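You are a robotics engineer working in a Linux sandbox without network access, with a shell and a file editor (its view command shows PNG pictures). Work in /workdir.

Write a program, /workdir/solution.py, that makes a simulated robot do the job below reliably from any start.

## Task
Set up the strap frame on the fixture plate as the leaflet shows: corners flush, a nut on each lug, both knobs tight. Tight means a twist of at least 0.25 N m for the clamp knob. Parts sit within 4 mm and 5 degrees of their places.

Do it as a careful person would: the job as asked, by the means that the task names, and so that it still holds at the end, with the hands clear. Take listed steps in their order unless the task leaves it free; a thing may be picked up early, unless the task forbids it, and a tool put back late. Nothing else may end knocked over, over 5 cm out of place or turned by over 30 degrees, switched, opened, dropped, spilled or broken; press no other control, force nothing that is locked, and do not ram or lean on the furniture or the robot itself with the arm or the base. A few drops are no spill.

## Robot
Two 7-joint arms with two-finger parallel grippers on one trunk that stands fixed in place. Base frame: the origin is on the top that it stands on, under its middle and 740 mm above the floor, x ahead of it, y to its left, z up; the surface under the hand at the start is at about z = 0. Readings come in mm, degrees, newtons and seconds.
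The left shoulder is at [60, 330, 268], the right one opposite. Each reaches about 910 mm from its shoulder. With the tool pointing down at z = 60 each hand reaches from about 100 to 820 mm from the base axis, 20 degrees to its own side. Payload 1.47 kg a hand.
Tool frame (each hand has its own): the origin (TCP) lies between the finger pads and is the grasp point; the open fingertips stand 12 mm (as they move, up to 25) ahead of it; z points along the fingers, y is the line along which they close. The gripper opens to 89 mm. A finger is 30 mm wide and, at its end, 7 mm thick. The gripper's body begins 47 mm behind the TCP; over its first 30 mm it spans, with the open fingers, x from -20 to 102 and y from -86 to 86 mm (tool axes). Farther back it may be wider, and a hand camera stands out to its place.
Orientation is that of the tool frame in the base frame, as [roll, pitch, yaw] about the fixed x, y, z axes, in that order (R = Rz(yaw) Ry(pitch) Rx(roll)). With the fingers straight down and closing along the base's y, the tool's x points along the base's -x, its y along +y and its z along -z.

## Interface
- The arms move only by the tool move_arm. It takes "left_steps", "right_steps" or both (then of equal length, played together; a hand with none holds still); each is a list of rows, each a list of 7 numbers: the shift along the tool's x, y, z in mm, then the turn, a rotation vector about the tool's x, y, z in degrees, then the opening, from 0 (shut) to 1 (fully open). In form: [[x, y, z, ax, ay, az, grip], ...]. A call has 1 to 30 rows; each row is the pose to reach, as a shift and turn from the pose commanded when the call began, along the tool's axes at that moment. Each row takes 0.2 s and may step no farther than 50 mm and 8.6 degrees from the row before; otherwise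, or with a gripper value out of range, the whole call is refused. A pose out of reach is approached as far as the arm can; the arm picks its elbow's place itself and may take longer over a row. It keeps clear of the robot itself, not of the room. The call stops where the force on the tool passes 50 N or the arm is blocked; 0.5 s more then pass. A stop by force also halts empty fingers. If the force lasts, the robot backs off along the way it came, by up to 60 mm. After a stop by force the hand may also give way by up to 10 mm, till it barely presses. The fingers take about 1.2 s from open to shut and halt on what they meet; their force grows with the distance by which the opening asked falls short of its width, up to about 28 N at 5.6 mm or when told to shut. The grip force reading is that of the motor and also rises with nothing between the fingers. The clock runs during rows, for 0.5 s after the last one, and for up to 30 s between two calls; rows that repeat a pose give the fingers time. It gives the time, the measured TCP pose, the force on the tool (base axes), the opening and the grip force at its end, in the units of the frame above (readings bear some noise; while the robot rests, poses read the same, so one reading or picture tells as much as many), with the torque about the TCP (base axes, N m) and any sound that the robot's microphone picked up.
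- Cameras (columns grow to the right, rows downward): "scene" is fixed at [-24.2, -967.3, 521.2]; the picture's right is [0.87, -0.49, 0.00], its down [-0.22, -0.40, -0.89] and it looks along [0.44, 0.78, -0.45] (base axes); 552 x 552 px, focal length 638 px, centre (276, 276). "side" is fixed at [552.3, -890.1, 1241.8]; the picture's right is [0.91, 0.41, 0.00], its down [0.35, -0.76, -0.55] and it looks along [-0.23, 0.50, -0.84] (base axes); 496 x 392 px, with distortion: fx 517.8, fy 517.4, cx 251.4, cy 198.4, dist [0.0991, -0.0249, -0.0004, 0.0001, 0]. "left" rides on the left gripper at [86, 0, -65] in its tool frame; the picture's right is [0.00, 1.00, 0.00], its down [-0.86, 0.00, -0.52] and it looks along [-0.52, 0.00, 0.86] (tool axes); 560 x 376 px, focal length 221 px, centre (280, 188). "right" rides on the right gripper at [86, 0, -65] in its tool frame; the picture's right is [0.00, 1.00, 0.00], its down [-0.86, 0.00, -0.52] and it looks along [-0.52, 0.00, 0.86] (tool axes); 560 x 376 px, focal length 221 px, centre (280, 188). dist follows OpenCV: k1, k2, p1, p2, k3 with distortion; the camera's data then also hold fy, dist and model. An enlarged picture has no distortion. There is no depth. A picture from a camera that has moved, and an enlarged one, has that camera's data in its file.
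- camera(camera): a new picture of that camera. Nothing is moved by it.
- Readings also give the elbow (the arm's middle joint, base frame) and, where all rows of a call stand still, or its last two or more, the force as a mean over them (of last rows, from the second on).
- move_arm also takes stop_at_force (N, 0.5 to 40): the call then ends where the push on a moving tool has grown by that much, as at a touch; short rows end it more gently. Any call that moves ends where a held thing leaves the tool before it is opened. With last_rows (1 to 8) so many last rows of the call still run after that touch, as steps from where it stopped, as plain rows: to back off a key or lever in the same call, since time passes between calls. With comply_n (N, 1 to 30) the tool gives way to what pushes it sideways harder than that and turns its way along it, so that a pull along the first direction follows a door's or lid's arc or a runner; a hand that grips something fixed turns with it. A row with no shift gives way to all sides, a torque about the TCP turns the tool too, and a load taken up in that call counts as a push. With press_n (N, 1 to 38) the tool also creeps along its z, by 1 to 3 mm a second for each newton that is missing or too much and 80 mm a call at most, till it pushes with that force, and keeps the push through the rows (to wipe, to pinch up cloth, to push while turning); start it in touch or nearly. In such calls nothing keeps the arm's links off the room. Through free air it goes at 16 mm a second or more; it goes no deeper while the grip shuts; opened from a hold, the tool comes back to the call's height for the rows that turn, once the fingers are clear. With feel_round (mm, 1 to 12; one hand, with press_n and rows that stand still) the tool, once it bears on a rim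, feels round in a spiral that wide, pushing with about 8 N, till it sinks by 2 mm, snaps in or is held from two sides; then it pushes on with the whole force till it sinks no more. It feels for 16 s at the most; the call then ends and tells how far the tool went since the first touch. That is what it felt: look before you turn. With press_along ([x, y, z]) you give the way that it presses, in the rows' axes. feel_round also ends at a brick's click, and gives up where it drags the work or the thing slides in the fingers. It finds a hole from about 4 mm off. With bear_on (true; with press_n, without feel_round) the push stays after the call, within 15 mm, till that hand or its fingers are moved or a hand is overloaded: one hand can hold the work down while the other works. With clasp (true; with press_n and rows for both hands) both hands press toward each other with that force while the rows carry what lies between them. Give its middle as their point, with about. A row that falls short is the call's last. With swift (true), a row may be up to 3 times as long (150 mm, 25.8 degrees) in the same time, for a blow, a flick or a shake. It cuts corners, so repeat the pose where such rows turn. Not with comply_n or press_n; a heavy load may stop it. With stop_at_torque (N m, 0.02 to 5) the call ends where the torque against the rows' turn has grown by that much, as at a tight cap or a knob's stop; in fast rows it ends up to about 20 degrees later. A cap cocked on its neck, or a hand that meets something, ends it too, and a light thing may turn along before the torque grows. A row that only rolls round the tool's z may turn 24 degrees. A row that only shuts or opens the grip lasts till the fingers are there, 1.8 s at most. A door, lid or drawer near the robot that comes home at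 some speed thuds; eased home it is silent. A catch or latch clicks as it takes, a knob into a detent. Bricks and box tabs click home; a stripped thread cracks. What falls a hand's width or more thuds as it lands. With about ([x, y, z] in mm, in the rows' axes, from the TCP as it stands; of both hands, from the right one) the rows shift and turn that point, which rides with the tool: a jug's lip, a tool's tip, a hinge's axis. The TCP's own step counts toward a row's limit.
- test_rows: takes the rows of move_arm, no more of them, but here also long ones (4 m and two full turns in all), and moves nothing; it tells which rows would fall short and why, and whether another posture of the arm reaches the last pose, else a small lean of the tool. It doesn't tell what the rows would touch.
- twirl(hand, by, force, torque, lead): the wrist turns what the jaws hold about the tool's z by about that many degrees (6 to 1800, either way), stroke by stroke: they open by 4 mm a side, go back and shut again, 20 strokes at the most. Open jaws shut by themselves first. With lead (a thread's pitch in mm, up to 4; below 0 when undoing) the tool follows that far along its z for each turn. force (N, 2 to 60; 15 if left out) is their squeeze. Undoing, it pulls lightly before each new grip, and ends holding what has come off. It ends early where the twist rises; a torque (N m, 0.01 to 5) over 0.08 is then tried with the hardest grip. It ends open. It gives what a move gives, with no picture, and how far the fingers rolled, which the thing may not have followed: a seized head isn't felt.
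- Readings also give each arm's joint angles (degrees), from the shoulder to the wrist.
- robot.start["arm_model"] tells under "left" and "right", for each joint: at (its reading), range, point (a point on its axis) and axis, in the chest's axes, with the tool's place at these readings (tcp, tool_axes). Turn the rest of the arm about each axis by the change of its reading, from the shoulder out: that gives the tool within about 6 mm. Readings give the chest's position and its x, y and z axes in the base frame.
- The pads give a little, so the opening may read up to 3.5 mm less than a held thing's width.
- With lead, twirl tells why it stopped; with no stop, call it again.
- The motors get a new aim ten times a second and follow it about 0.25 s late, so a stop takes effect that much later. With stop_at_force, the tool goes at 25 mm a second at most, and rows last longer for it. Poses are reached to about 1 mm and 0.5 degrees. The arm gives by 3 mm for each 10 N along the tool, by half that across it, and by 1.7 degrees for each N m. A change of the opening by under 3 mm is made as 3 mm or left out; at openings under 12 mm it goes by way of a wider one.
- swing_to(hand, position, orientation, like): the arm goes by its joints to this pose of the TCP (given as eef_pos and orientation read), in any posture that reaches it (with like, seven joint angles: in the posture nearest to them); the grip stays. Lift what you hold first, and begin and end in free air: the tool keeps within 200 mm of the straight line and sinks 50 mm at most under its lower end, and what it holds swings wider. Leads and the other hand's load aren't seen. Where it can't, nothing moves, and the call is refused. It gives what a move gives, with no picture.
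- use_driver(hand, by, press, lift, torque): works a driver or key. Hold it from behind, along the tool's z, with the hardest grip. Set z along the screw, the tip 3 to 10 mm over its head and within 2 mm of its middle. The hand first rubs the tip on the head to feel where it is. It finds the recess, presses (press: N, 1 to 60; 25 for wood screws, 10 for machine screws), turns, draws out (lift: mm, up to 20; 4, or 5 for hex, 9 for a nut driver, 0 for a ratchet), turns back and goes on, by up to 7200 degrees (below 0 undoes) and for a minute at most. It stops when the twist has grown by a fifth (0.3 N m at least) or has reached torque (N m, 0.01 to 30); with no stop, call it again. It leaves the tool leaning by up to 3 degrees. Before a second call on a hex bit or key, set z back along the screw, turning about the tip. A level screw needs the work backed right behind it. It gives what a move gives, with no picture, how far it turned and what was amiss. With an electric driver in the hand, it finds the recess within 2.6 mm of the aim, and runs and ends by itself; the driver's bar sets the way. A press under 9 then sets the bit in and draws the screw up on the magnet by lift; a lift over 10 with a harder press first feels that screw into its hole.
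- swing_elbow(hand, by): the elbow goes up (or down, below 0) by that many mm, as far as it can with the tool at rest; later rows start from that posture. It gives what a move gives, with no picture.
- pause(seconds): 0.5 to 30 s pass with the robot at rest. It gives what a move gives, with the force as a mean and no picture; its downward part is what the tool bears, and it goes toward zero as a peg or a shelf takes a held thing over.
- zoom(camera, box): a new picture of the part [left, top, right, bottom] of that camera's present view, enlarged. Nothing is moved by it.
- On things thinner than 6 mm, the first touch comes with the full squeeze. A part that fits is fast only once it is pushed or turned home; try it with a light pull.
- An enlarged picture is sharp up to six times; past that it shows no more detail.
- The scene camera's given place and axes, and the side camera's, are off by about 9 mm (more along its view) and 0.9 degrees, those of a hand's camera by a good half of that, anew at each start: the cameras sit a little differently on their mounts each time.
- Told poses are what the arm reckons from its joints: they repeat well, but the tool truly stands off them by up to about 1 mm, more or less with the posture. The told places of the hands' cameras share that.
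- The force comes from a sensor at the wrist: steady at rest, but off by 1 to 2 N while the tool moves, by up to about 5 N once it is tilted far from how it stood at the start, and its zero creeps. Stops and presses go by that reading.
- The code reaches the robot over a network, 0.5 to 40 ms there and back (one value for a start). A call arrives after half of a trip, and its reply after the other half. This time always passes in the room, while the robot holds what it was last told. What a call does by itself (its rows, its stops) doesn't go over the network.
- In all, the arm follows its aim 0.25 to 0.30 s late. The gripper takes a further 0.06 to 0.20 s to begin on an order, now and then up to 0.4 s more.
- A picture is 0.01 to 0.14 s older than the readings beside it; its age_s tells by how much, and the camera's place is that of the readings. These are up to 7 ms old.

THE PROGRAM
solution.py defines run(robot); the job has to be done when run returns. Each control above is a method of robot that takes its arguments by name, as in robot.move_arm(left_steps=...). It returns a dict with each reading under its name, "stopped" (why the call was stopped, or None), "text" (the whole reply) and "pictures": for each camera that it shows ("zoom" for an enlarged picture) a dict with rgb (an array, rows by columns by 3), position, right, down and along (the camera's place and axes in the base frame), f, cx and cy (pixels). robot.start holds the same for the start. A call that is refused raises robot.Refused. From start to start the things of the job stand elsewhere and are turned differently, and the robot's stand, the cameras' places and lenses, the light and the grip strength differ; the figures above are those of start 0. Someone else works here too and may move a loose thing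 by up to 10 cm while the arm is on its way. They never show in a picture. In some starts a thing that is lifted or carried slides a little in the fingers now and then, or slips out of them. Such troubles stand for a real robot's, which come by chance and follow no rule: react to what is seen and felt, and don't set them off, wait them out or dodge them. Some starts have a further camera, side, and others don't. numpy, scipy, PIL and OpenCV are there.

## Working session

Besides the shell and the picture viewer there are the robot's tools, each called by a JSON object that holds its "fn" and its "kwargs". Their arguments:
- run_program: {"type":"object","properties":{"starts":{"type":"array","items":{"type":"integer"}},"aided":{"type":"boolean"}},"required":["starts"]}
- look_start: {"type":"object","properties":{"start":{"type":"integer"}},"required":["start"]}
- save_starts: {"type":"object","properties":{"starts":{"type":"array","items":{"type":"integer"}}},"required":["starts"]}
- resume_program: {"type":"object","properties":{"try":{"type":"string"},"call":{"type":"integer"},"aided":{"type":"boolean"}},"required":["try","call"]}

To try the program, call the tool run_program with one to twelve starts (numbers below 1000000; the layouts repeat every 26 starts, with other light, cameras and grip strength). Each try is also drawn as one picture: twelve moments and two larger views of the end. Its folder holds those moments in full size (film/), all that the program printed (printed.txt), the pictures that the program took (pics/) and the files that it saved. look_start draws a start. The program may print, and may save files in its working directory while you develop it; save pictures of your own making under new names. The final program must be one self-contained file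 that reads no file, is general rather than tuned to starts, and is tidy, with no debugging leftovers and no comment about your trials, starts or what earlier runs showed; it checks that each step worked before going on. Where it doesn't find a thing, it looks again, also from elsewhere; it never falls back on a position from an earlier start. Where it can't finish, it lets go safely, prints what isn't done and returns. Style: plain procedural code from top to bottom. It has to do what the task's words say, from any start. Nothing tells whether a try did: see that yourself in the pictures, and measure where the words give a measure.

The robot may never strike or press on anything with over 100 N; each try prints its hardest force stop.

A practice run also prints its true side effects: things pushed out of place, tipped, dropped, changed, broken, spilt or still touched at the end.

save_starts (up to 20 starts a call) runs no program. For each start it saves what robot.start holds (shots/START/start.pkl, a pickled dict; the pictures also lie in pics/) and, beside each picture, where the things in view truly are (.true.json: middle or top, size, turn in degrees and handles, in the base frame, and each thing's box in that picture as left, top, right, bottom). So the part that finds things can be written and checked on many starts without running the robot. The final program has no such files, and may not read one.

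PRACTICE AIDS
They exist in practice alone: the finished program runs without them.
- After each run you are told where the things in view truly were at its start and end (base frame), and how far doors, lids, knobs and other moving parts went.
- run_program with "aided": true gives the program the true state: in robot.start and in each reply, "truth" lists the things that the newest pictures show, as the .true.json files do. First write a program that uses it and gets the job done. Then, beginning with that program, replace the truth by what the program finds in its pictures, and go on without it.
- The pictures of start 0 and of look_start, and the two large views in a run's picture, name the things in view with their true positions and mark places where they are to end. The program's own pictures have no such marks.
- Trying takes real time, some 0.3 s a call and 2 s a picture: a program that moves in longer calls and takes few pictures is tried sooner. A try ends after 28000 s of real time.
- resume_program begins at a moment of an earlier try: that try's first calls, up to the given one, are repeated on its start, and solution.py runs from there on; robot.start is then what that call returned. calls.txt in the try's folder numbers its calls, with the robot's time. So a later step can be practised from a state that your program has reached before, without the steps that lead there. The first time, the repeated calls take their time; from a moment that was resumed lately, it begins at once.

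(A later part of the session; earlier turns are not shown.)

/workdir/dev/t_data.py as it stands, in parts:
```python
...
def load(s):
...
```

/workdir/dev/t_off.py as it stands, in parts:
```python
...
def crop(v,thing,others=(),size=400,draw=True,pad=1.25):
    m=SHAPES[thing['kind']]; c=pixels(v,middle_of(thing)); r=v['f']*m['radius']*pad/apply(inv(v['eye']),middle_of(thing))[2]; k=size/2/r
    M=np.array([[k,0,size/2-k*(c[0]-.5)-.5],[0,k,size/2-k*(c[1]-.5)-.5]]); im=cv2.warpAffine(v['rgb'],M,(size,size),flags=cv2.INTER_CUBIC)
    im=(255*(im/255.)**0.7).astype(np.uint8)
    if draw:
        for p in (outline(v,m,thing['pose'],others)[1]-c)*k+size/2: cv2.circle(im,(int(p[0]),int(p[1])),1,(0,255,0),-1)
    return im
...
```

{"fn": "run_program", "kwargs": {"starts": [298,299,300,301,302,303,304,305,306,307,308,309]}}

```text
start 298: the program ran to its end; ended at 1473 s after 924 calls; force stops 0; side effects: none; picture: runs/056_start298/film.png
truly, at the start (base frame, mm): stop pin middle [191.0, -287.0, 21.0], turned 164.0 degrees; stop pin middle [367.0, -250.0, 14.0], turned -146.0 degrees; stop pin middle [165.0, -46.0, 21.0], turned -140.0 degrees; stop pin middle [473.0, -350.0, 21.0], turned -14.0 degrees; locating pin middle [474.0, 46.0, 24.0], turned -59.0 degrees; strap lug middle [410.0, -155.0, 18.0], turned -91.0 degrees; weld nut middle [528.0, -22.0, 5.0], turned 2.0 degrees; long frame tube middle [256.0, 442.0, 13.0], turned -90.0 degrees; short frame tube middle [315.0, 341.0, 13.0], turned -150.0 degrees; clamp bar middle [512.0, 244.0, 5.0], turned -173.0 degrees; thick washer middle [411.0, -272.0, 18.0], turned -90.0 degrees; locating pin middle [568.0, -171.0, 24.0], turned -141.0 degrees; strap lug middle [411.0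, -214.0, 18.0], turned -90.0 degrees; weld nut middle [496.0, 144.0, 5.0], turned -89.0 degrees; long frame tube middle [194.0, 261.0, 13.0], turned -93.0 degrees; short frame tube middle [367.0, 450.0, 13.0], turned 69.0 degrees
truly, at the end (base frame, mm): stop pin middle [256.0, 155.0, 27.0], turned 101.0 degrees; stop pin middle [256.0, 5.0, 27.0], turned 126.0 degrees; stop pin middle [406.0, 155.0, 27.0], turned -102.0 degrees; stop pin middle [406.0, 5.0, 27.0], turned 39.0 degrees; locating pin middle [356.0, 205.0, 28.0], turned -59.0 degrees; strap lug middle [306.0, -44.0, 21.0], turned -90.0 degrees; weld nut middle [306.0, -45.0, 29.0], turned 30.0 degrees; long frame tube middle [280.0, 80.0, 31.0], turned 90.0 degrees; short frame tube middle [330.0, -11.0, 31.0], turned -90.0 degrees; clamp bar middle [332.0, 130.0, 48.0], turned -90.0 degrees; thick washer middle [331.0, 29.0, 55.0], turned -121.0 degrees; locating pin middle [306.0, -45.0, 28.0], turned -146.0 degrees; strap lug middle [356.0, 205.0, 21.0], turned -90.0 degrees; weld nut middle [356.0, 205.0, 29.0], turned -150.0 degrees; long frame tube middle [381.0, 80.0, 31.0], turned 90.0 degrees; short frame tube middle [331.0, 171.0, 31.0], turned 90.0 degrees
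The frame is set up and both knobs are tight.

start 299: the program ran to its end; ended at 1482 s after 933 calls; force stops 0; side effects: none; picture: runs/056_start299/film.png
truly, at the start (base frame, mm): stop pin middle [351.0, -217.0, 21.0], turned 27.0 degrees; stop pin middle [149.0, -154.0, 21.0], turned -72.0 degrees; stop pin middle [596.0, -284.0, 21.0], turned 162.0 degrees; stop pin middle [168.0, -70.0, 21.0], turned -154.0 degrees; locating pin middle [355.0, -520.0, 24.0], turned 73.0 degrees; strap lug middle [411.0, -252.0, 18.0], turned -90.0 degrees; weld nut middle [259.0, -202.0, 5.0], turned 163.0 degrees; long frame tube middle [221.0, 328.0, 13.0], turned -69.0 degrees; short frame tube middle [398.0, 369.0, 13.0], turned -142.0 degrees; clamp bar middle [488.0, -16.0, 5.0], turned 158.0 degrees; thick washer middle [411.0, -372.0, 18.0], turned -90.0 degrees; locating pin middle [664.0, -307.0, 24.0], turned -131.0 degrees; strap lug middle [411.0, -314.0, 18.0], turned -90.0 degrees; weld nut middle [473.0, -125.0, 5.0], turned -34.0 degrees; long frame tube middle [247.0, 170.0, 13.0], turned -175.0 degrees; short frame tube middle [476.0, 368.0, 13.0], turned -172.0 degrees
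truly, at the end (base frame, mm): stop pin middle [256.0, -95.0, 27.0], turned 25.0 degrees; stop pin middle [256.0, 55.0, 27.0], turned -65.0 degrees; stop pin middle [406.0, 55.0, 27.0], turned -104.0 degrees; stop pin middle [406.0, -95.0, 27.0], turned -120.0 degrees; locating pin middle [356.0, 105.0, 28.0], turned 166.0 degrees; strap lug middle [356.0, 105.0, 21.0], turned -90.0 degrees; weld nut middle [356.0, 104.0, 29.0], turned -90.0 degrees; long frame tube middle [281.0, -20.0, 31.0], turned 90.0 degrees; short frame tube middle [331.0, 71.0, 31.0], turned -90.0 degrees; clamp bar middle [332.0, 30.0, 48.0], turned 90.0 degrees; thick washer middle [331.0, 30.0, 55.0], turned 57.0 degrees; locating pin middle [306.0, -145.0, 28.0], turned -104.0 degrees; strap lug middle [306.0, -145.0, 21.0], turned -90.0 degrees; weld nut middle [306.0, -146.0, 29.0], turned 30.0 degrees; long frame tube middle [381.0, -20.0, 31.0], turned -90.0 degrees; short frame tube middle [331.0, -111.0, 31.0], turned -90.0 degrees
The frame is set up and both knobs are tight.

start 300: the program ran to its end; ended at 1524 s after 943 calls; force stops 0; side effects: none; picture: runs/056_start300/film.png
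truly, at the start (base frame, mm): stop pin middle [115.0, -228.0, 21.0], turned 29.0 degrees; stop pin middle [248.0, -580.0, 21.0], turned -154.0 degrees; stop pin middle [133.0, -539.0, 21.0], turned -47.0 degrees; stop pin middle [385.0, -583.0, 21.0], turned -85.0 degrees; locating pin middle [441.0, -352.0, 24.0], turned 48.0 degrees; strap lug middle [361.0, -300.0, 18.0], turned -93.0 degrees; weld nut middle [482.0, -89.0, 5.0], turned 143.0 degrees; long frame tube middle [157.0, 179.0, 13.0], turned -16.0 degrees; short frame tube middle [409.0, 366.0, 13.0], turned -7.0 degrees; clamp bar middle [362.0, 147.0, 5.0], turned 51.0 degrees; thick washer middle [361.0, -422.0, 18.0], turned -90.0 degrees; locating pin middle [439.0, -81.0, 24.0], turned -147.0 degrees; strap lug middle [361.0, -364.0, 18.0], turned -90.0 degrees; weld nut middle [310.0, -518.0, 5.0], turned 145.0 degrees; long frame tube middle [307.0, 400.0, 13.0], turned 90.0 degrees; short frame tube middle [204.0, 379.0, 13.0], turned -47.0 degrees
truly, at the end (base frame, mm): stop pin middle [206.0, -145.0, 27.0], turned -101.0 degrees; stop pin middle [356.0, -145.0, 27.0], turned -71.0 degrees; stop pin middle [356.0, 5.0, 27.0], turned 63.0 degrees; stop pin middle [206.0, 5.0, 27.0], turned 25.0 degrees; locating pin middle [306.0, 55.0, 28.0], turned 117.0 degrees; strap lug middle [306.0, 56.0, 21.0], turned -90.0 degrees; weld nut middle [256.0, -194.0, 29.0], turned -30.0 degrees; long frame tube middle [331.0, -69.0, 31.0], turned -90.0 degrees; short frame tube middle [281.0, -160.0, 31.0], turned -90.0 degrees; clamp bar middle [281.0, -20.0, 48.0], turned 90.0 degrees; thick washer middle [281.0, -20.0, 55.0], turned 62.0 degrees; locating pin middle [256.0, -195.0, 28.0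], turned -173.0 degrees; strap lug middle [256.0, -195.0, 21.0], turned 90.0 degrees; weld nut middle [306.0, 55.0, 29.0], turned 90.0 degrees; long frame tube middle [231.0, -69.0, 31.0], turned -90.0 degrees; short frame tube middle [281.0, 21.0, 31.0], turned -90.0 degrees
Trying again: the short tube is not where it was.
The frame is set up and both knobs are tight.

start 301: the program ran to its end; ended at 1358 s after 843 calls; force stops 0; side effects: none; picture: runs/056_start301/film.png
truly, at the start (base frame, mm): stop pin middle [349.0, -451.0, 21.0], turned -172.0 degrees; stop pin middle [247.0, -479.0, 21.0], turned 102.0 degrees; stop pin middle [349.0, -517.0, 21.0], turned 157.0 degrees; stop pin middle [515.0, 24.0, 21.0], turned 59.0 degrees; locating pin middle [545.0, -286.0, 24.0], turned 130.0 degrees; strap lug middle [411.0, -252.0, 18.0], turned -90.0 degrees; weld nut middle [360.0, -389.0, 5.0], turned 27.0 degrees; long frame tube middle [86.0, 149.0, 13.0], turned 5.0 degrees; short frame tube middle [193.0, 233.0, 13.0], turned 145.0 degrees; clamp bar middle [483.0, 279.0, 5.0], turned 128.0 degrees; thick washer middle [411.0, -372.0, 18.0], turned -90.0 degrees; locating pin middle [203.0, -187.0, 24.0], turned 40.0 degrees; strap lug middle [411.0, -312.0, 18.0], turned -89.0 degrees; weld nut middle [479.0, -300.0, 5.0], turned -52.0 degrees; long frame tube middle [355.0, 257.0, 13.0], turned -64.0 degrees; short frame tube middle [496.0, 386.0, 13.0], turned -178.0 degrees
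truly, at the end (base frame, mm): stop pin middle [256.0, -95.0, 27.0], turned -101.0 degrees; stop pin middle [256.0, 55.0, 27.0], turned -163.0 degrees; stop pin middle [406.0, -95.0, 27.0], turned -139.0 degrees; stop pin middle [406.0, 55.0, 27.0], turned 66.0 degrees; locating pin middle [306.0, -145.0, 28.0], turned 161.0 degrees; strap lug middle [356.0, 106.0, 21.0], turned -90.0 degrees; weld nut middle [306.0, -144.0, 29.0], turned -30.0 degrees; long frame tube middle [381.0, -19.0, 31.0], turned 90.0 degrees; short frame tube middle [330.0, 71.0, 31.0], turned 90.0 degrees; clamp bar middle [331.0, 30.0, 48.0], turned 90.0 degrees; thick washer middle [331.0, 30.0, 55.0], turned 59.0 degrees; locating pin middle [356.0, 105.0, 28.0], turned 85.0 degrees; strap lug middle [306.0, -144.0, 21.0], turned -90.0 degrees; weld nut middle [356.0, 106.0, 29.0], turned 30.0 degrees; long frame tube middle [281.0, -19.0, 31.0], turned -90.0 degrees; short frame tube middle [331.0, -111.0, 31.0], turned 90.0 degrees
The frame is set up and both knobs are tight.

start 302: the program ran to its end; ended at 1521 s after 957 calls; force stops 0; side effects: none; picture: runs/056_start302/film.png
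truly, at the start (base frame, mm): stop pin middle [524.0, 21.0, 21.0], turned -78.0 degrees; stop pin middle [335.0, -346.0, 21.0], turned 115.0 degrees; stop pin middle [87.0, 14.0, 21.0], turned 80.0 degrees; stop pin middle [639.0, -161.0, 21.0], turned -149.0 degrees; locating pin middle [451.0, 103.0, 24.0], turned -111.0 degrees; strap lug middle [411.0, -152.0, 18.0], turned -90.0 degrees; weld nut middle [226.0, -109.0, 5.0], turned 168.0 degrees; long frame tube middle [169.0, 463.0, 13.0], turned 1.0 degrees; short frame tube middle [459.0, 503.0, 13.0], turned 67.0 degrees; clamp bar middle [479.0, 275.0, 5.0], turned -95.0 degrees; thick washer middle [411.0, -272.0, 18.0], turned -90.0 degrees; locating pin middle [175.0, 143.0, 24.0], turned -96.0 degrees; strap lug middle [411.0, -214.0, 18.0], turned -90.0 degrees; weld nut middle [509.0, -311.0, 5.0], turned 155.0 degrees; long frame tube middle [339.0, 392.0, 13.0], turned -88.0 degrees; short frame tube middle [174.0, 253.0, 13.0], turned -128.0 degrees
truly, at the end (base frame, mm): stop pin middle [406.0, 155.0, 27.0], turned -60.0 degrees; stop pin middle [256.0, 155.0, 27.0], turned -169.0 degrees; stop pin middle [256.0, 5.0, 27.0], turned 131.0 degrees; stop pin middle [406.0, 5.0, 27.0], turned -11.0 degrees; locating pin middle [356.0, 205.0, 28.0], turned -114.0 degrees; strap lug middle [356.0, 205.0, 21.0], turned -90.0 degrees; weld nut middle [306.0, -45.0, 29.0], turned 150.0 degrees; long frame tube middle [381.0, 80.0, 31.0], turned -90.0 degrees; short frame tube middle [331.0, -12.0, 31.0], turned 90.0 degrees; clamp bar middle [332.0, 29.0, 48.0], turned -90.0 degrees; thick washer middle [331.0, 130.0, 55.0], turned -120.0 degrees; locating pin middle [306.0, -45.0, 28.0],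 turned -126.0 degrees; strap lug middle [307.0, -45.0, 21.0], turned -90.0 degrees; weld nut middle [356.0, 205.0, 29.0], turned 150.0 degrees; long frame tube middle [281.0, 80.0, 31.0], turned 90.0 degrees; short frame tube middle [332.0, 171.0, 31.0], turned 90.0 degrees
Trying again: the left arm does not reach there.
The frame is set up and both knobs are tight.

start 303: the program ran to its end; ended at 1487 s after 940 calls; force stops 0; side effects: none; picture: runs/056_start303/film.png
truly, at the start (base frame, mm): stop pin middle [255.0, -338.0, 21.0], turned -62.0 degrees; stop pin middle [425.0, -90.0, 21.0], turned -108.0 degrees; stop pin middle [426.0, -426.0, 21.0], turned -106.0 degrees; stop pin middle [120.0, -67.0, 21.0], turned -117.0 degrees; locating pin middle [505.0, -348.0, 24.0], turned 80.0 degrees; strap lug middle [411.0, -152.0, 18.0], turned -90.0 degrees; weld nut middle [180.0, 41.0, 5.0], turned -34.0 degrees; long frame tube middle [347.0, 314.0, 13.0], turned 172.0 degrees; short frame tube middle [489.0, 235.0, 13.0], turned 171.0 degrees; clamp bar middle [602.0, 439.0, 5.0], turned -152.0 degrees; thick washer middle [411.0, -272.0, 18.0], turned -90.0 degrees; locating pin middle [260.0, -398.0, 24.0], turned -86.0 degrees; strap lug middle [411.0, -214.0, 18.0], turned -90.0 degrees; weld nut middle [477.0, -95.0, 5.0], turned -100.0 degrees; long frame tube middle [301.0, 473.0, 13.0], turned -95.0 degrees; short frame tube middle [395.0, 525.0, 13.0], turned -166.0 degrees
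truly, at the end (base frame, mm): stop pin middle [256.0, 155.0, 27.0], turned -105.0 degrees; stop pin middle [256.0, 5.0, 27.0], turned -93.0 degrees; stop pin middle [406.0, 5.0, 27.0], turned -50.0 degrees; stop pin middle [406.0, 155.0, 27.0], turned -63.0 degrees; locating pin middle [306.0, -45.0, 28.0], turned 79.0 degrees; strap lug middle [356.0, 205.0, 21.0], turned -90.0 degrees; weld nut middle [356.0, 205.0, 29.0], turned -30.0 degrees; long frame tube middle [281.0, 81.0, 31.0], turned 90.0 degrees; short frame tube middle [331.0, -10.0, 31.0], turned -90.0 degrees; clamp bar middle [331.0, 130.0, 48.0], turned -90.0 degrees; thick washer middle [332.0, 30.0, 55.0], turned -120.0 degrees; locating pin middle [356.0, 205.0, 28.0], turned -1.0 degrees; strap lug middle [306.0, -44.0, 21.0], turned -90.0 degrees; weld nut middle [306.0, -45.0, 29.0], turned -90.0 degrees; long frame tube middle [381.0, 80.0, 31.0], turned 90.0 degrees; short frame tube middle [331.0, 171.0, 31.0], turned 90.0 degrees
The frame is set up and both knobs are tight.

start 304: the program ran to its end; ended at 1527 s after 1009 calls; force stops 0; side effects: none; picture: runs/056_start304/film.png
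truly, at the start (base frame, mm): stop pin middle [203.0, -16.0, 21.0], turned -62.0 degrees; stop pin middle [218.0, -68.0, 21.0], turned -113.0 degrees; stop pin middle [536.0, -306.0, 21.0], turned 22.0 degrees; stop pin middle [175.0, -235.0, 21.0], turned 21.0 degrees; locating pin middle [458.0, -69.0, 24.0], turned -168.0 degrees; strap lug middle [411.0, -252.0, 18.0], turned -90.0 degrees; weld nut middle [521.0, 72.0, 5.0], turned -132.0 degrees; long frame tube middle [88.0, 161.0, 13.0], turned 164.0 degrees; short frame tube middle [386.0, 360.0, 13.0], turned 103.0 degrees; clamp bar middle [508.0, 171.0, 5.0], turned 64.0 degrees; thick washer middle [411.0, -372.0, 18.0], turned -90.0 degrees; locating pin middle [199.0, -112.0, 24.0], turned 42.0 degrees; strap lug middle [411.0, -314.0, 18.0], turned -90.0 degrees; weld nut middle [545.0, -369.0, 5.0], turned -164.0 degrees; long frame tube middle [287.0, 279.0, 13.0], turned 82.0 degrees; short frame tube middle [481.0, 406.0, 13.0], turned 161.0 degrees
truly, at the end (base frame, mm): stop pin middle [256.0, -95.0, 27.0], turned -16.0 degrees; stop pin middle [406.0, 55.0, 27.0], turned -161.0 degrees; stop pin middle [256.0, 55.0, 27.0], turned 85.0 degrees; stop pin middle [406.0, -95.0, 27.0], turned -36.0 degrees; locating pin middle [356.0, 105.0, 28.0], turned -154.0 degrees; strap lug middle [356.0, 105.0, 21.0], turned -90.0 degrees; weld nut middle [306.0, -145.0, 29.0], turned -150.0 degrees; long frame tube middle [281.0, -20.0, 31.0], turned -90.0 degrees; short frame tube middle [331.0, 71.0, 31.0], turned 90.0 degrees; clamp bar middle [332.0, 29.0, 48.0], turned 90.0 degrees; thick washer middle [331.0, -70.0, 55.0], turned 33.0 degrees; locating pin middle [306.0, -145.0, 28.0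], turned 58.0 degrees; strap lug middle [306.0, -145.0, 21.0], turned -90.0 degrees; weld nut middle [356.0, 105.0, 29.0], turned -150.0 degrees; long frame tube middle [381.0, -20.0, 31.0], turned 90.0 degrees; short frame tube middle [331.0, -110.0, 31.0], turned 90.0 degrees
Trying again: the stop pin is not where it was.
The frame is set up and both knobs are tight.

start 305: the program ran to its end; ended at 1404 s after 863 calls; force stops 0; side effects: none; picture: runs/056_start305/film.png
truly, at the start (base frame, mm): stop pin middle [510.0, -336.0, 21.0], turned -38.0 degrees; stop pin middle [118.0, -254.0, 21.0], turned 45.0 degrees; stop pin middle [185.0, -84.0, 21.0], turned 130.0 degrees; stop pin middle [498.0, -57.0, 21.0], turned -130.0 degrees; locating pin middle [476.0, -3.0, 24.0], turned -180.0 degrees; strap lug middle [411.0, -152.0, 18.0], turned -90.0 degrees; weld nut middle [522.0, -140.0, 5.0], turned 10.0 degrees; long frame tube middle [150.0, 139.0, 13.0], turned -105.0 degrees; short frame tube middle [503.0, 139.0, 13.0], turned 60.0 degrees; clamp bar middle [286.0, 379.0, 5.0], turned -7.0 degrees; thick washer middle [411.0, -272.0, 18.0], turned -90.0 degrees; locating pin middle [469.0, -109.0, 24.0], turned 155.0 degrees; strap lug middle [411.0, -214.0, 18.0], turned -90.0 degrees; weld nut middle [520.0, -214.0, 5.0], turned 2.0 degrees; long frame tube middle [189.0, 436.0, 13.0], turned 82.0 degrees; short frame tube middle [385.0, 569.0, 13.0], turned 54.0 degrees
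truly, at the end (base frame, mm): stop pin middle [256.0, 155.0, 27.0], turned -4.0 degrees; stop pin middle [256.0, 5.0, 27.0], turned -73.0 degrees; stop pin middle [406.0, 155.0, 27.0], turned 169.0 degrees; stop pin middle [406.0, 5.0, 27.0], turned -141.0 degrees; locating pin middle [306.0, -45.0, 28.0], turned 157.0 degrees; strap lug middle [355.0, 205.0, 21.0], turned -90.0 degrees; weld nut middle [306.0, -45.0, 29.0], turned 90.0 degrees; long frame tube middle [382.0, 80.0, 31.0], turned -90.0 degrees; short frame tube middle [331.0, 171.0, 31.0], turned 90.0 degrees; clamp bar middle [332.0, 29.0, 48.0], turned -90.0 degrees; thick washer middle [331.0, 130.0, 55.0], turned -120.0 degrees; locating pin middle [356.0, 205.0, 28.0], turned 174.0 degrees; strap lug middle [305.0, -45.0, 21.0], turned -90.0 degrees; weld nut middle [356.0, 205.0, 29.0], turned 30.0 degrees; long frame tube middle [281.0, 80.0, 31.0], turned -90.0 degrees; short frame tube middle [331.0, -11.0, 31.0], turned 90.0 degrees
Trying again: the right arm has no way to its rest.
The frame is set up and both knobs are tight.

start 306: the program ran to its end; ended at 1490 s after 932 calls; force stops 0; side effects: none; picture: runs/056_start306/film.png
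truly, at the start (base frame, mm): stop pin middle [522.0, -422.0, 21.0], turned -26.0 degrees; stop pin middle [190.0, -114.0, 21.0], turned 126.0 degrees; stop pin middle [482.0, -246.0, 21.0], turned 145.0 degrees; stop pin middle [484.0, -334.0, 21.0], turned 134.0 degrees; locating pin middle [393.0, -518.0, 24.0], turned -111.0 degrees; strap lug middle [411.0, -248.0, 18.0], turned -88.0 degrees; weld nut middle [547.0, 10.0, 5.0], turned 35.0 degrees; long frame tube middle [120.0, 126.0, 13.0], turned 105.0 degrees; short frame tube middle [523.0, 401.0, 13.0], turned 164.0 degrees; clamp bar middle [536.0, 256.0, 5.0], turned -64.0 degrees; thick washer middle [411.0, -372.0, 18.0], turned -90.0 degrees; locating pin middle [474.0, -17.0, 24.0], turned 152.0 degrees; strap lug middle [411.0, -314.0, 18.0], turned -90.0 degrees; weld nut middle [239.0, -438.0, 5.0], turned -130.0 degrees; long frame tube middle [192.0, 198.0, 13.0], turned -89.0 degrees; short frame tube middle [239.0, 419.0, 13.0], turned -170.0 degrees
truly, at the end (base frame, mm): stop pin middle [256.0, 55.0, 27.0], turned 3.0 degrees; stop pin middle [406.0, 55.0, 27.0], turned 147.0 degrees; stop pin middle [256.0, -95.0, 27.0], turned 180.0 degrees; stop pin middle [406.0, -95.0, 27.0], turned 159.0 degrees; locating pin middle [306.0, -145.0, 28.0], turned -54.0 degrees; strap lug middle [356.0, 106.0, 21.0], turned -90.0 degrees; weld nut middle [356.0, 105.0, 29.0], turned 90.0 degrees; long frame tube middle [381.0, -20.0, 31.0], turned -90.0 degrees; short frame tube middle [331.0, -111.0, 31.0], turned 90.0 degrees; clamp bar middle [332.0, -71.0, 48.0], turned -90.0 degrees; thick washer middle [331.0, 30.0, 55.0], turned 62.0 degrees; locating pin middle [356.0, 105.0, 28.0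], turned 169.0 degrees; strap lug middle [306.0, -144.0, 21.0], turned -90.0 degrees; weld nut middle [306.0, -145.0, 29.0], turned -30.0 degrees; long frame tube middle [281.0, -19.0, 31.0], turned 90.0 degrees; short frame tube middle [331.0, 71.0, 31.0], turned -90.0 degrees
Trying again: the lug has slipped out of the fingers.
The frame is set up and both knobs are tight.

start 307: the program ran to its end; ended at 1453 s after 932 calls; force stops 0; side effects: none; picture: runs/056_start307/film.png
truly, at the start (base frame, mm): stop pin middle [332.0, -451.0, 21.0], turned -33.0 degrees; stop pin middle [525.0, -139.0, 21.0], turned -27.0 degrees; stop pin middle [420.0, -204.0, 12.0], turned 178.0 degrees; stop pin middle [451.0, -539.0, 21.0], turned -116.0 degrees; locating pin middle [520.0, -85.0, 24.0], turned -95.0 degrees; strap lug middle [411.0, -252.0, 18.0], turned -90.0 degrees; weld nut middle [547.0, -337.0, 5.0], turned -48.0 degrees; long frame tube middle [130.0, -11.0, 13.0], turned 53.0 degrees; short frame tube middle [504.0, 336.0, 13.0], turned -53.0 degrees; clamp bar middle [372.0, 246.0, 5.0], turned 99.0 degrees; thick washer middle [411.0, -372.0, 18.0], turned -90.0 degrees; locating pin middle [403.0, -548.0, 24.0], turned 4.0 degrees; strap lug middle [411.0, -314.0, 18.0], turned -90.0 degrees; weld nut middle [132.0, -204.0, 5.0], turned -98.0 degrees; long frame tube middle [228.0, 301.0, 13.0], turned -91.0 degrees; short frame tube middle [402.0, 439.0, 13.0], turned 55.0 degrees
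truly, at the end (base frame, mm): stop pin middle [406.0, 55.0, 27.0], turned 34.0 degrees; stop pin middle [256.0, 55.0, 27.0], turned 6.0 degrees; stop pin middle [256.0, -95.0, 27.0], turned 124.0 degrees; stop pin middle [406.0, -95.0, 27.0], turned -56.0 degrees; locating pin middle [306.0, -145.0, 28.0], turned -96.0 degrees; strap lug middle [356.0, 105.0, 21.0], turned -90.0 degrees; weld nut middle [356.0, 105.0, 29.0], turned 30.0 degrees; long frame tube middle [281.0, -20.0, 31.0], turned 90.0 degrees; short frame tube middle [330.0, -111.0, 31.0], turned -90.0 degrees; clamp bar middle [332.0, 29.0, 48.0], turned 90.0 degrees; thick washer middle [330.0, -70.0, 55.0], turned 32.0 degrees; locating pin middle [356.0, 105.0, 28.0], turned 95.0 degrees; strap lug middle [306.0, -145.0, 21.0], turned -90.0 degrees; weld nut middle [306.0, -145.0, 29.0], turned -90.0 degrees; long frame tube middle [382.0, -20.0, 31.0], turned 90.0 degrees; short frame tube middle [331.0, 71.0, 31.0], turned 90.0 degrees
The frame is set up and both knobs are tight.

start 308: the program ran to its end; ended at 1676 s after 1042 calls; force stops 0; side effects: none; picture: runs/056_start308/film.png
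truly, at the start (base frame, mm): stop pin middle [143.0, -116.0, 21.0], turned 110.0 degrees; stop pin middle [357.0, -529.0, 21.0], turned 153.0 degrees; stop pin middle [490.0, -196.0, 21.0], turned -171.0 degrees; stop pin middle [143.0, -234.0, 21.0], turned 83.0 degrees; locating pin middle [197.0, -284.0, 24.0], turned 10.0 degrees; strap lug middle [411.0, -252.0, 18.0], turned -90.0 degrees; weld nut middle [157.0, -324.0, 5.0], turned -148.0 degrees; long frame tube middle [142.0, 168.0, 13.0], turned -2.0 degrees; short frame tube middle [313.0, 314.0, 13.0], turned 173.0 degrees; clamp bar middle [551.0, 337.0, 5.0], turned -15.0 degrees; thick washer middle [411.0, -372.0, 18.0], turned -90.0 degrees; locating pin middle [189.0, -9.0, 24.0], turned 57.0 degrees; strap lug middle [411.0, -314.0, 18.0], turned -90.0 degrees; weld nut middle [192.0, -57.0, 5.0], turned -178.0 degrees; long frame tube middle [316.0, 503.0, 13.0], turned 167.0 degrees; short frame tube middle [455.0, 168.0, 13.0], turned 80.0 degrees
truly, at the end (base frame, mm): stop pin middle [256.0, 55.0, 27.0], turned 126.0 degrees; stop pin middle [406.0, 55.0, 27.0], turned -125.0 degrees; stop pin middle [256.0, -95.0, 27.0], turned -174.0 degrees; stop pin middle [406.0, -95.0, 27.0], turned 11.0 degrees; locating pin middle [356.0, 105.0, 28.0], turned -11.0 degrees; strap lug middle [356.0, 106.0, 21.0], turned -90.0 degrees; weld nut middle [306.0, -146.0, 29.0], turned -30.0 degrees; long frame tube middle [281.0, -20.0, 31.0], turned 90.0 degrees; short frame tube middle [331.0, 71.0, 31.0], turned 90.0 degrees; clamp bar middle [331.0, -71.0, 48.0], turned -90.0 degrees; thick washer middle [331.0, -70.0, 55.0], turned 44.0 degrees; locating pin middle [306.0, -145.0, 28.0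], turned 62.0 degrees; strap lug middle [306.0, -145.0, 21.0], turned -90.0 degrees; weld nut middle [356.0, 105.0, 29.0], turned -150.0 degrees; long frame tube middle [381.0, -20.0, 31.0], turned 90.0 degrees; short frame tube middle [331.0, -112.0, 31.0], turned 90.0 degrees
Trying again: the long tube is not where it was.
Trying again: the left arm does not reach there.
The frame is set up and both knobs are tight.

start 309: the program ran to its end; ended at 1477 s after 975 calls; force stops 0; side effects: none; picture: runs/056_start309/film.png
truly, at the start (base frame, mm): stop pin middle [531.0, -353.0, 21.0], turned 163.0 degrees; stop pin middle [221.0, -118.0, 21.0], turned 48.0 degrees; stop pin middle [212.0, -250.0, 21.0], turned 62.0 degrees; stop pin middle [385.0, -329.0, 21.0], turned 126.0 degrees; locating pin middle [182.0, 164.0, 6.0], turned 95.0 degrees; strap lug middle [411.0, -52.0, 18.0], turned -90.0 degrees; weld nut middle [503.0, 45.0, 5.0], turned 2.0 degrees; long frame tube middle [166.0, 487.0, 13.0], turned -129.0 degrees; short frame tube middle [416.0, 624.0, 13.0], turned 141.0 degrees; clamp bar middle [505.0, 267.0, 5.0], turned -171.0 degrees; thick washer middle [411.0, -172.0, 18.0], turned -90.0 degrees; locating pin middle [497.0, 126.0, 24.0], turned -63.0 degrees; strap lug middle [411.0, -114.0, 18.0], turned -90.0 degrees; weld nut middle [460.0, 146.0, 5.0], turned 177.0 degrees; long frame tube middle [329.0, 518.0, 13.0], turned -86.0 degrees; short frame tube middle [416.0, 439.0, 13.0], turned -117.0 degrees
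truly, at the end (base frame, mm): stop pin middle [256.0, 255.0, 27.0], turned -88.0 degrees; stop pin middle [256.0, 105.0, 27.0], turned 173.0 degrees; stop pin middle [406.0, 105.0, 27.0], turned 105.0 degrees; stop pin middle [406.0, 255.0, 27.0], turned -171.0 degrees; locating pin middle [306.0, 55.0, 28.0], turned 108.0 degrees; strap lug middle [306.0, 55.0, 21.0], turned -90.0 degrees; weld nut middle [356.0, 304.0, 29.0], turned 150.0 degrees; long frame tube middle [381.0, 181.0, 31.0], turned 90.0 degrees; short frame tube middle [331.0, 88.0, 31.0], turned 90.0 degrees; clamp bar middle [332.0, 230.0, 48.0], turned -90.0 degrees; thick washer middle [331.0, 230.0, 55.0], turned -120.0 degrees; locating pin middle [356.0, 305.0, 28.0], turned -32.0 degrees; strap lug middle [356.0, 305.0, 21.0], turned -90.0 degrees; weld nut middle [306.0, 55.0, 29.0], turned 150.0 degrees; long frame tube middle [281.0, 180.0, 31.0], turned 90.0 degrees; short frame tube middle [331.0, 271.0, 31.0], turned -90.0 degrees
Trying again: the stop pin is not where it was.
The frame is set up and both knobs are tight.
```

```bash
cd /workdir && python - <<'E'
import glob,json,os
from PIL import Image,ImageDraw
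for name,back in (('a',2),('b',1)):
    W=Image.new('RGB',(1680,1504))
    for k,s in enumerate(range(298,310)):
        fs=sorted(glob.glob(f'runs/056_start{s}/pics/*_zoom.json'),key=lambda f:int(os.path.basename(f).split('_')[0]))
        f=[f for f in fs if json.load(open(f))['f']<260][-back]
        im=Image.open(f[:-4]+'png').crop((70,0,490,282)).resize((560,376)).point(lambda v:255*(v/255)**0.75); ImageDraw.Draw(im).text((3,3),str(s),fill=(255,255,0))
        W.paste(im,((k%3)*560,(k//3)*376))
    W.save(f'/tmp/{name}.png')
E
for s in $(seq 298 309); do echo -n "$s twirls $(grep -c twirl runs/056_start$s/calls.txt); "; done; echo; cmp solution.py runs/056_start298/solution.py && echo same_as_tested; grep -nE "#" solution.py | grep -v -- "-----"; grep -nE "^import|^from|open\(" solution.py; cp -r dev dev_old9
```

```text
298 twirls 6; 299 twirls 6; 300 twirls 6; 301 twirls 6; 302 twirls 5; 303 twirls 6; 304 twirls 6; 305 twirls 6; 306 twirls 6; 307 twirls 6; 308 twirls 6; 309 twirls 4; 
same_as_tested
198:# For each kind, in the order in which they are looked for: the ways that it can lie, the fitted way first.
212:# For parts that look the same when rolled about their x: by what angle.
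222:# The leaflet's steps: the kind and its place on the plate.
469:BENCH_END = 600  # how far the bench's top reaches to either side of the plate
1534:# For each kind, the ways to hold it, the best first: the line on which the fingers close, its width there,
1535:# how far the tips may reach past the point that they take, and such points.
1902:# How far over its seat a part meets what guides it.
1906:# For parts that go down between others: the shifts, lengthwise and outward, at which to try to pass them.
1938:            # A washer is let go early, so that the fingertips do not press on the loose bar under it.
6:from functools import partial
7:from itertools import combinations
8:from types import SimpleNamespace
10:import cv2
11:import numpy as np
12:from numpy.linalg import inv, norm
13:from scipy.ndimage import binary_closing, binary_dilation, binary_opening, distance_transform_edt, maximum_filter1d
14:from scipy.optimize import least_squares
15:from scipy.sparse.csgraph import dijkstra
16:from scipy.spatial import ConvexHull, cKDTree
17:from scipy.spatial.transform import Rotation
```

View /tmp/a.png

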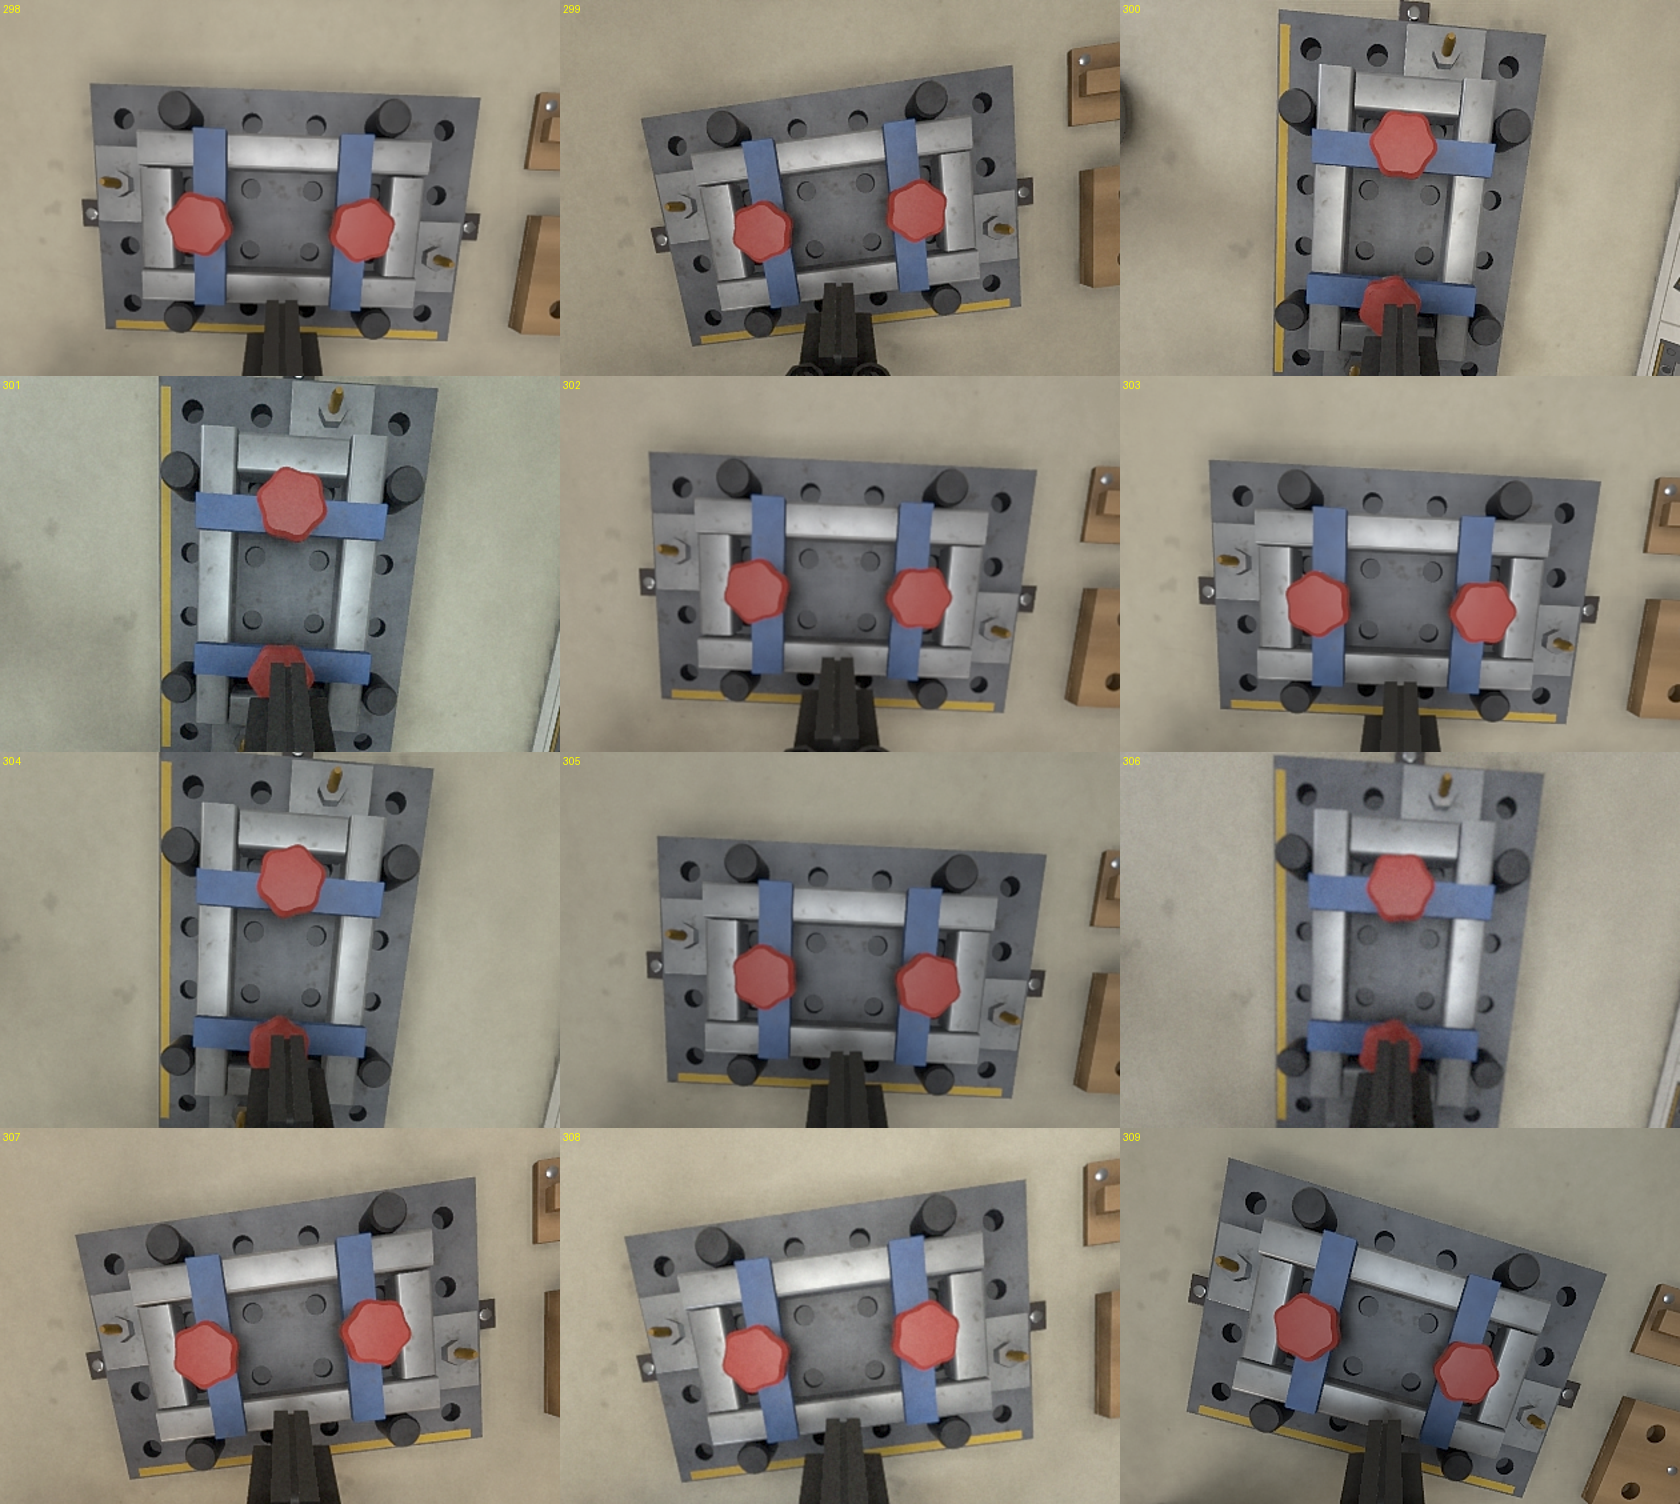

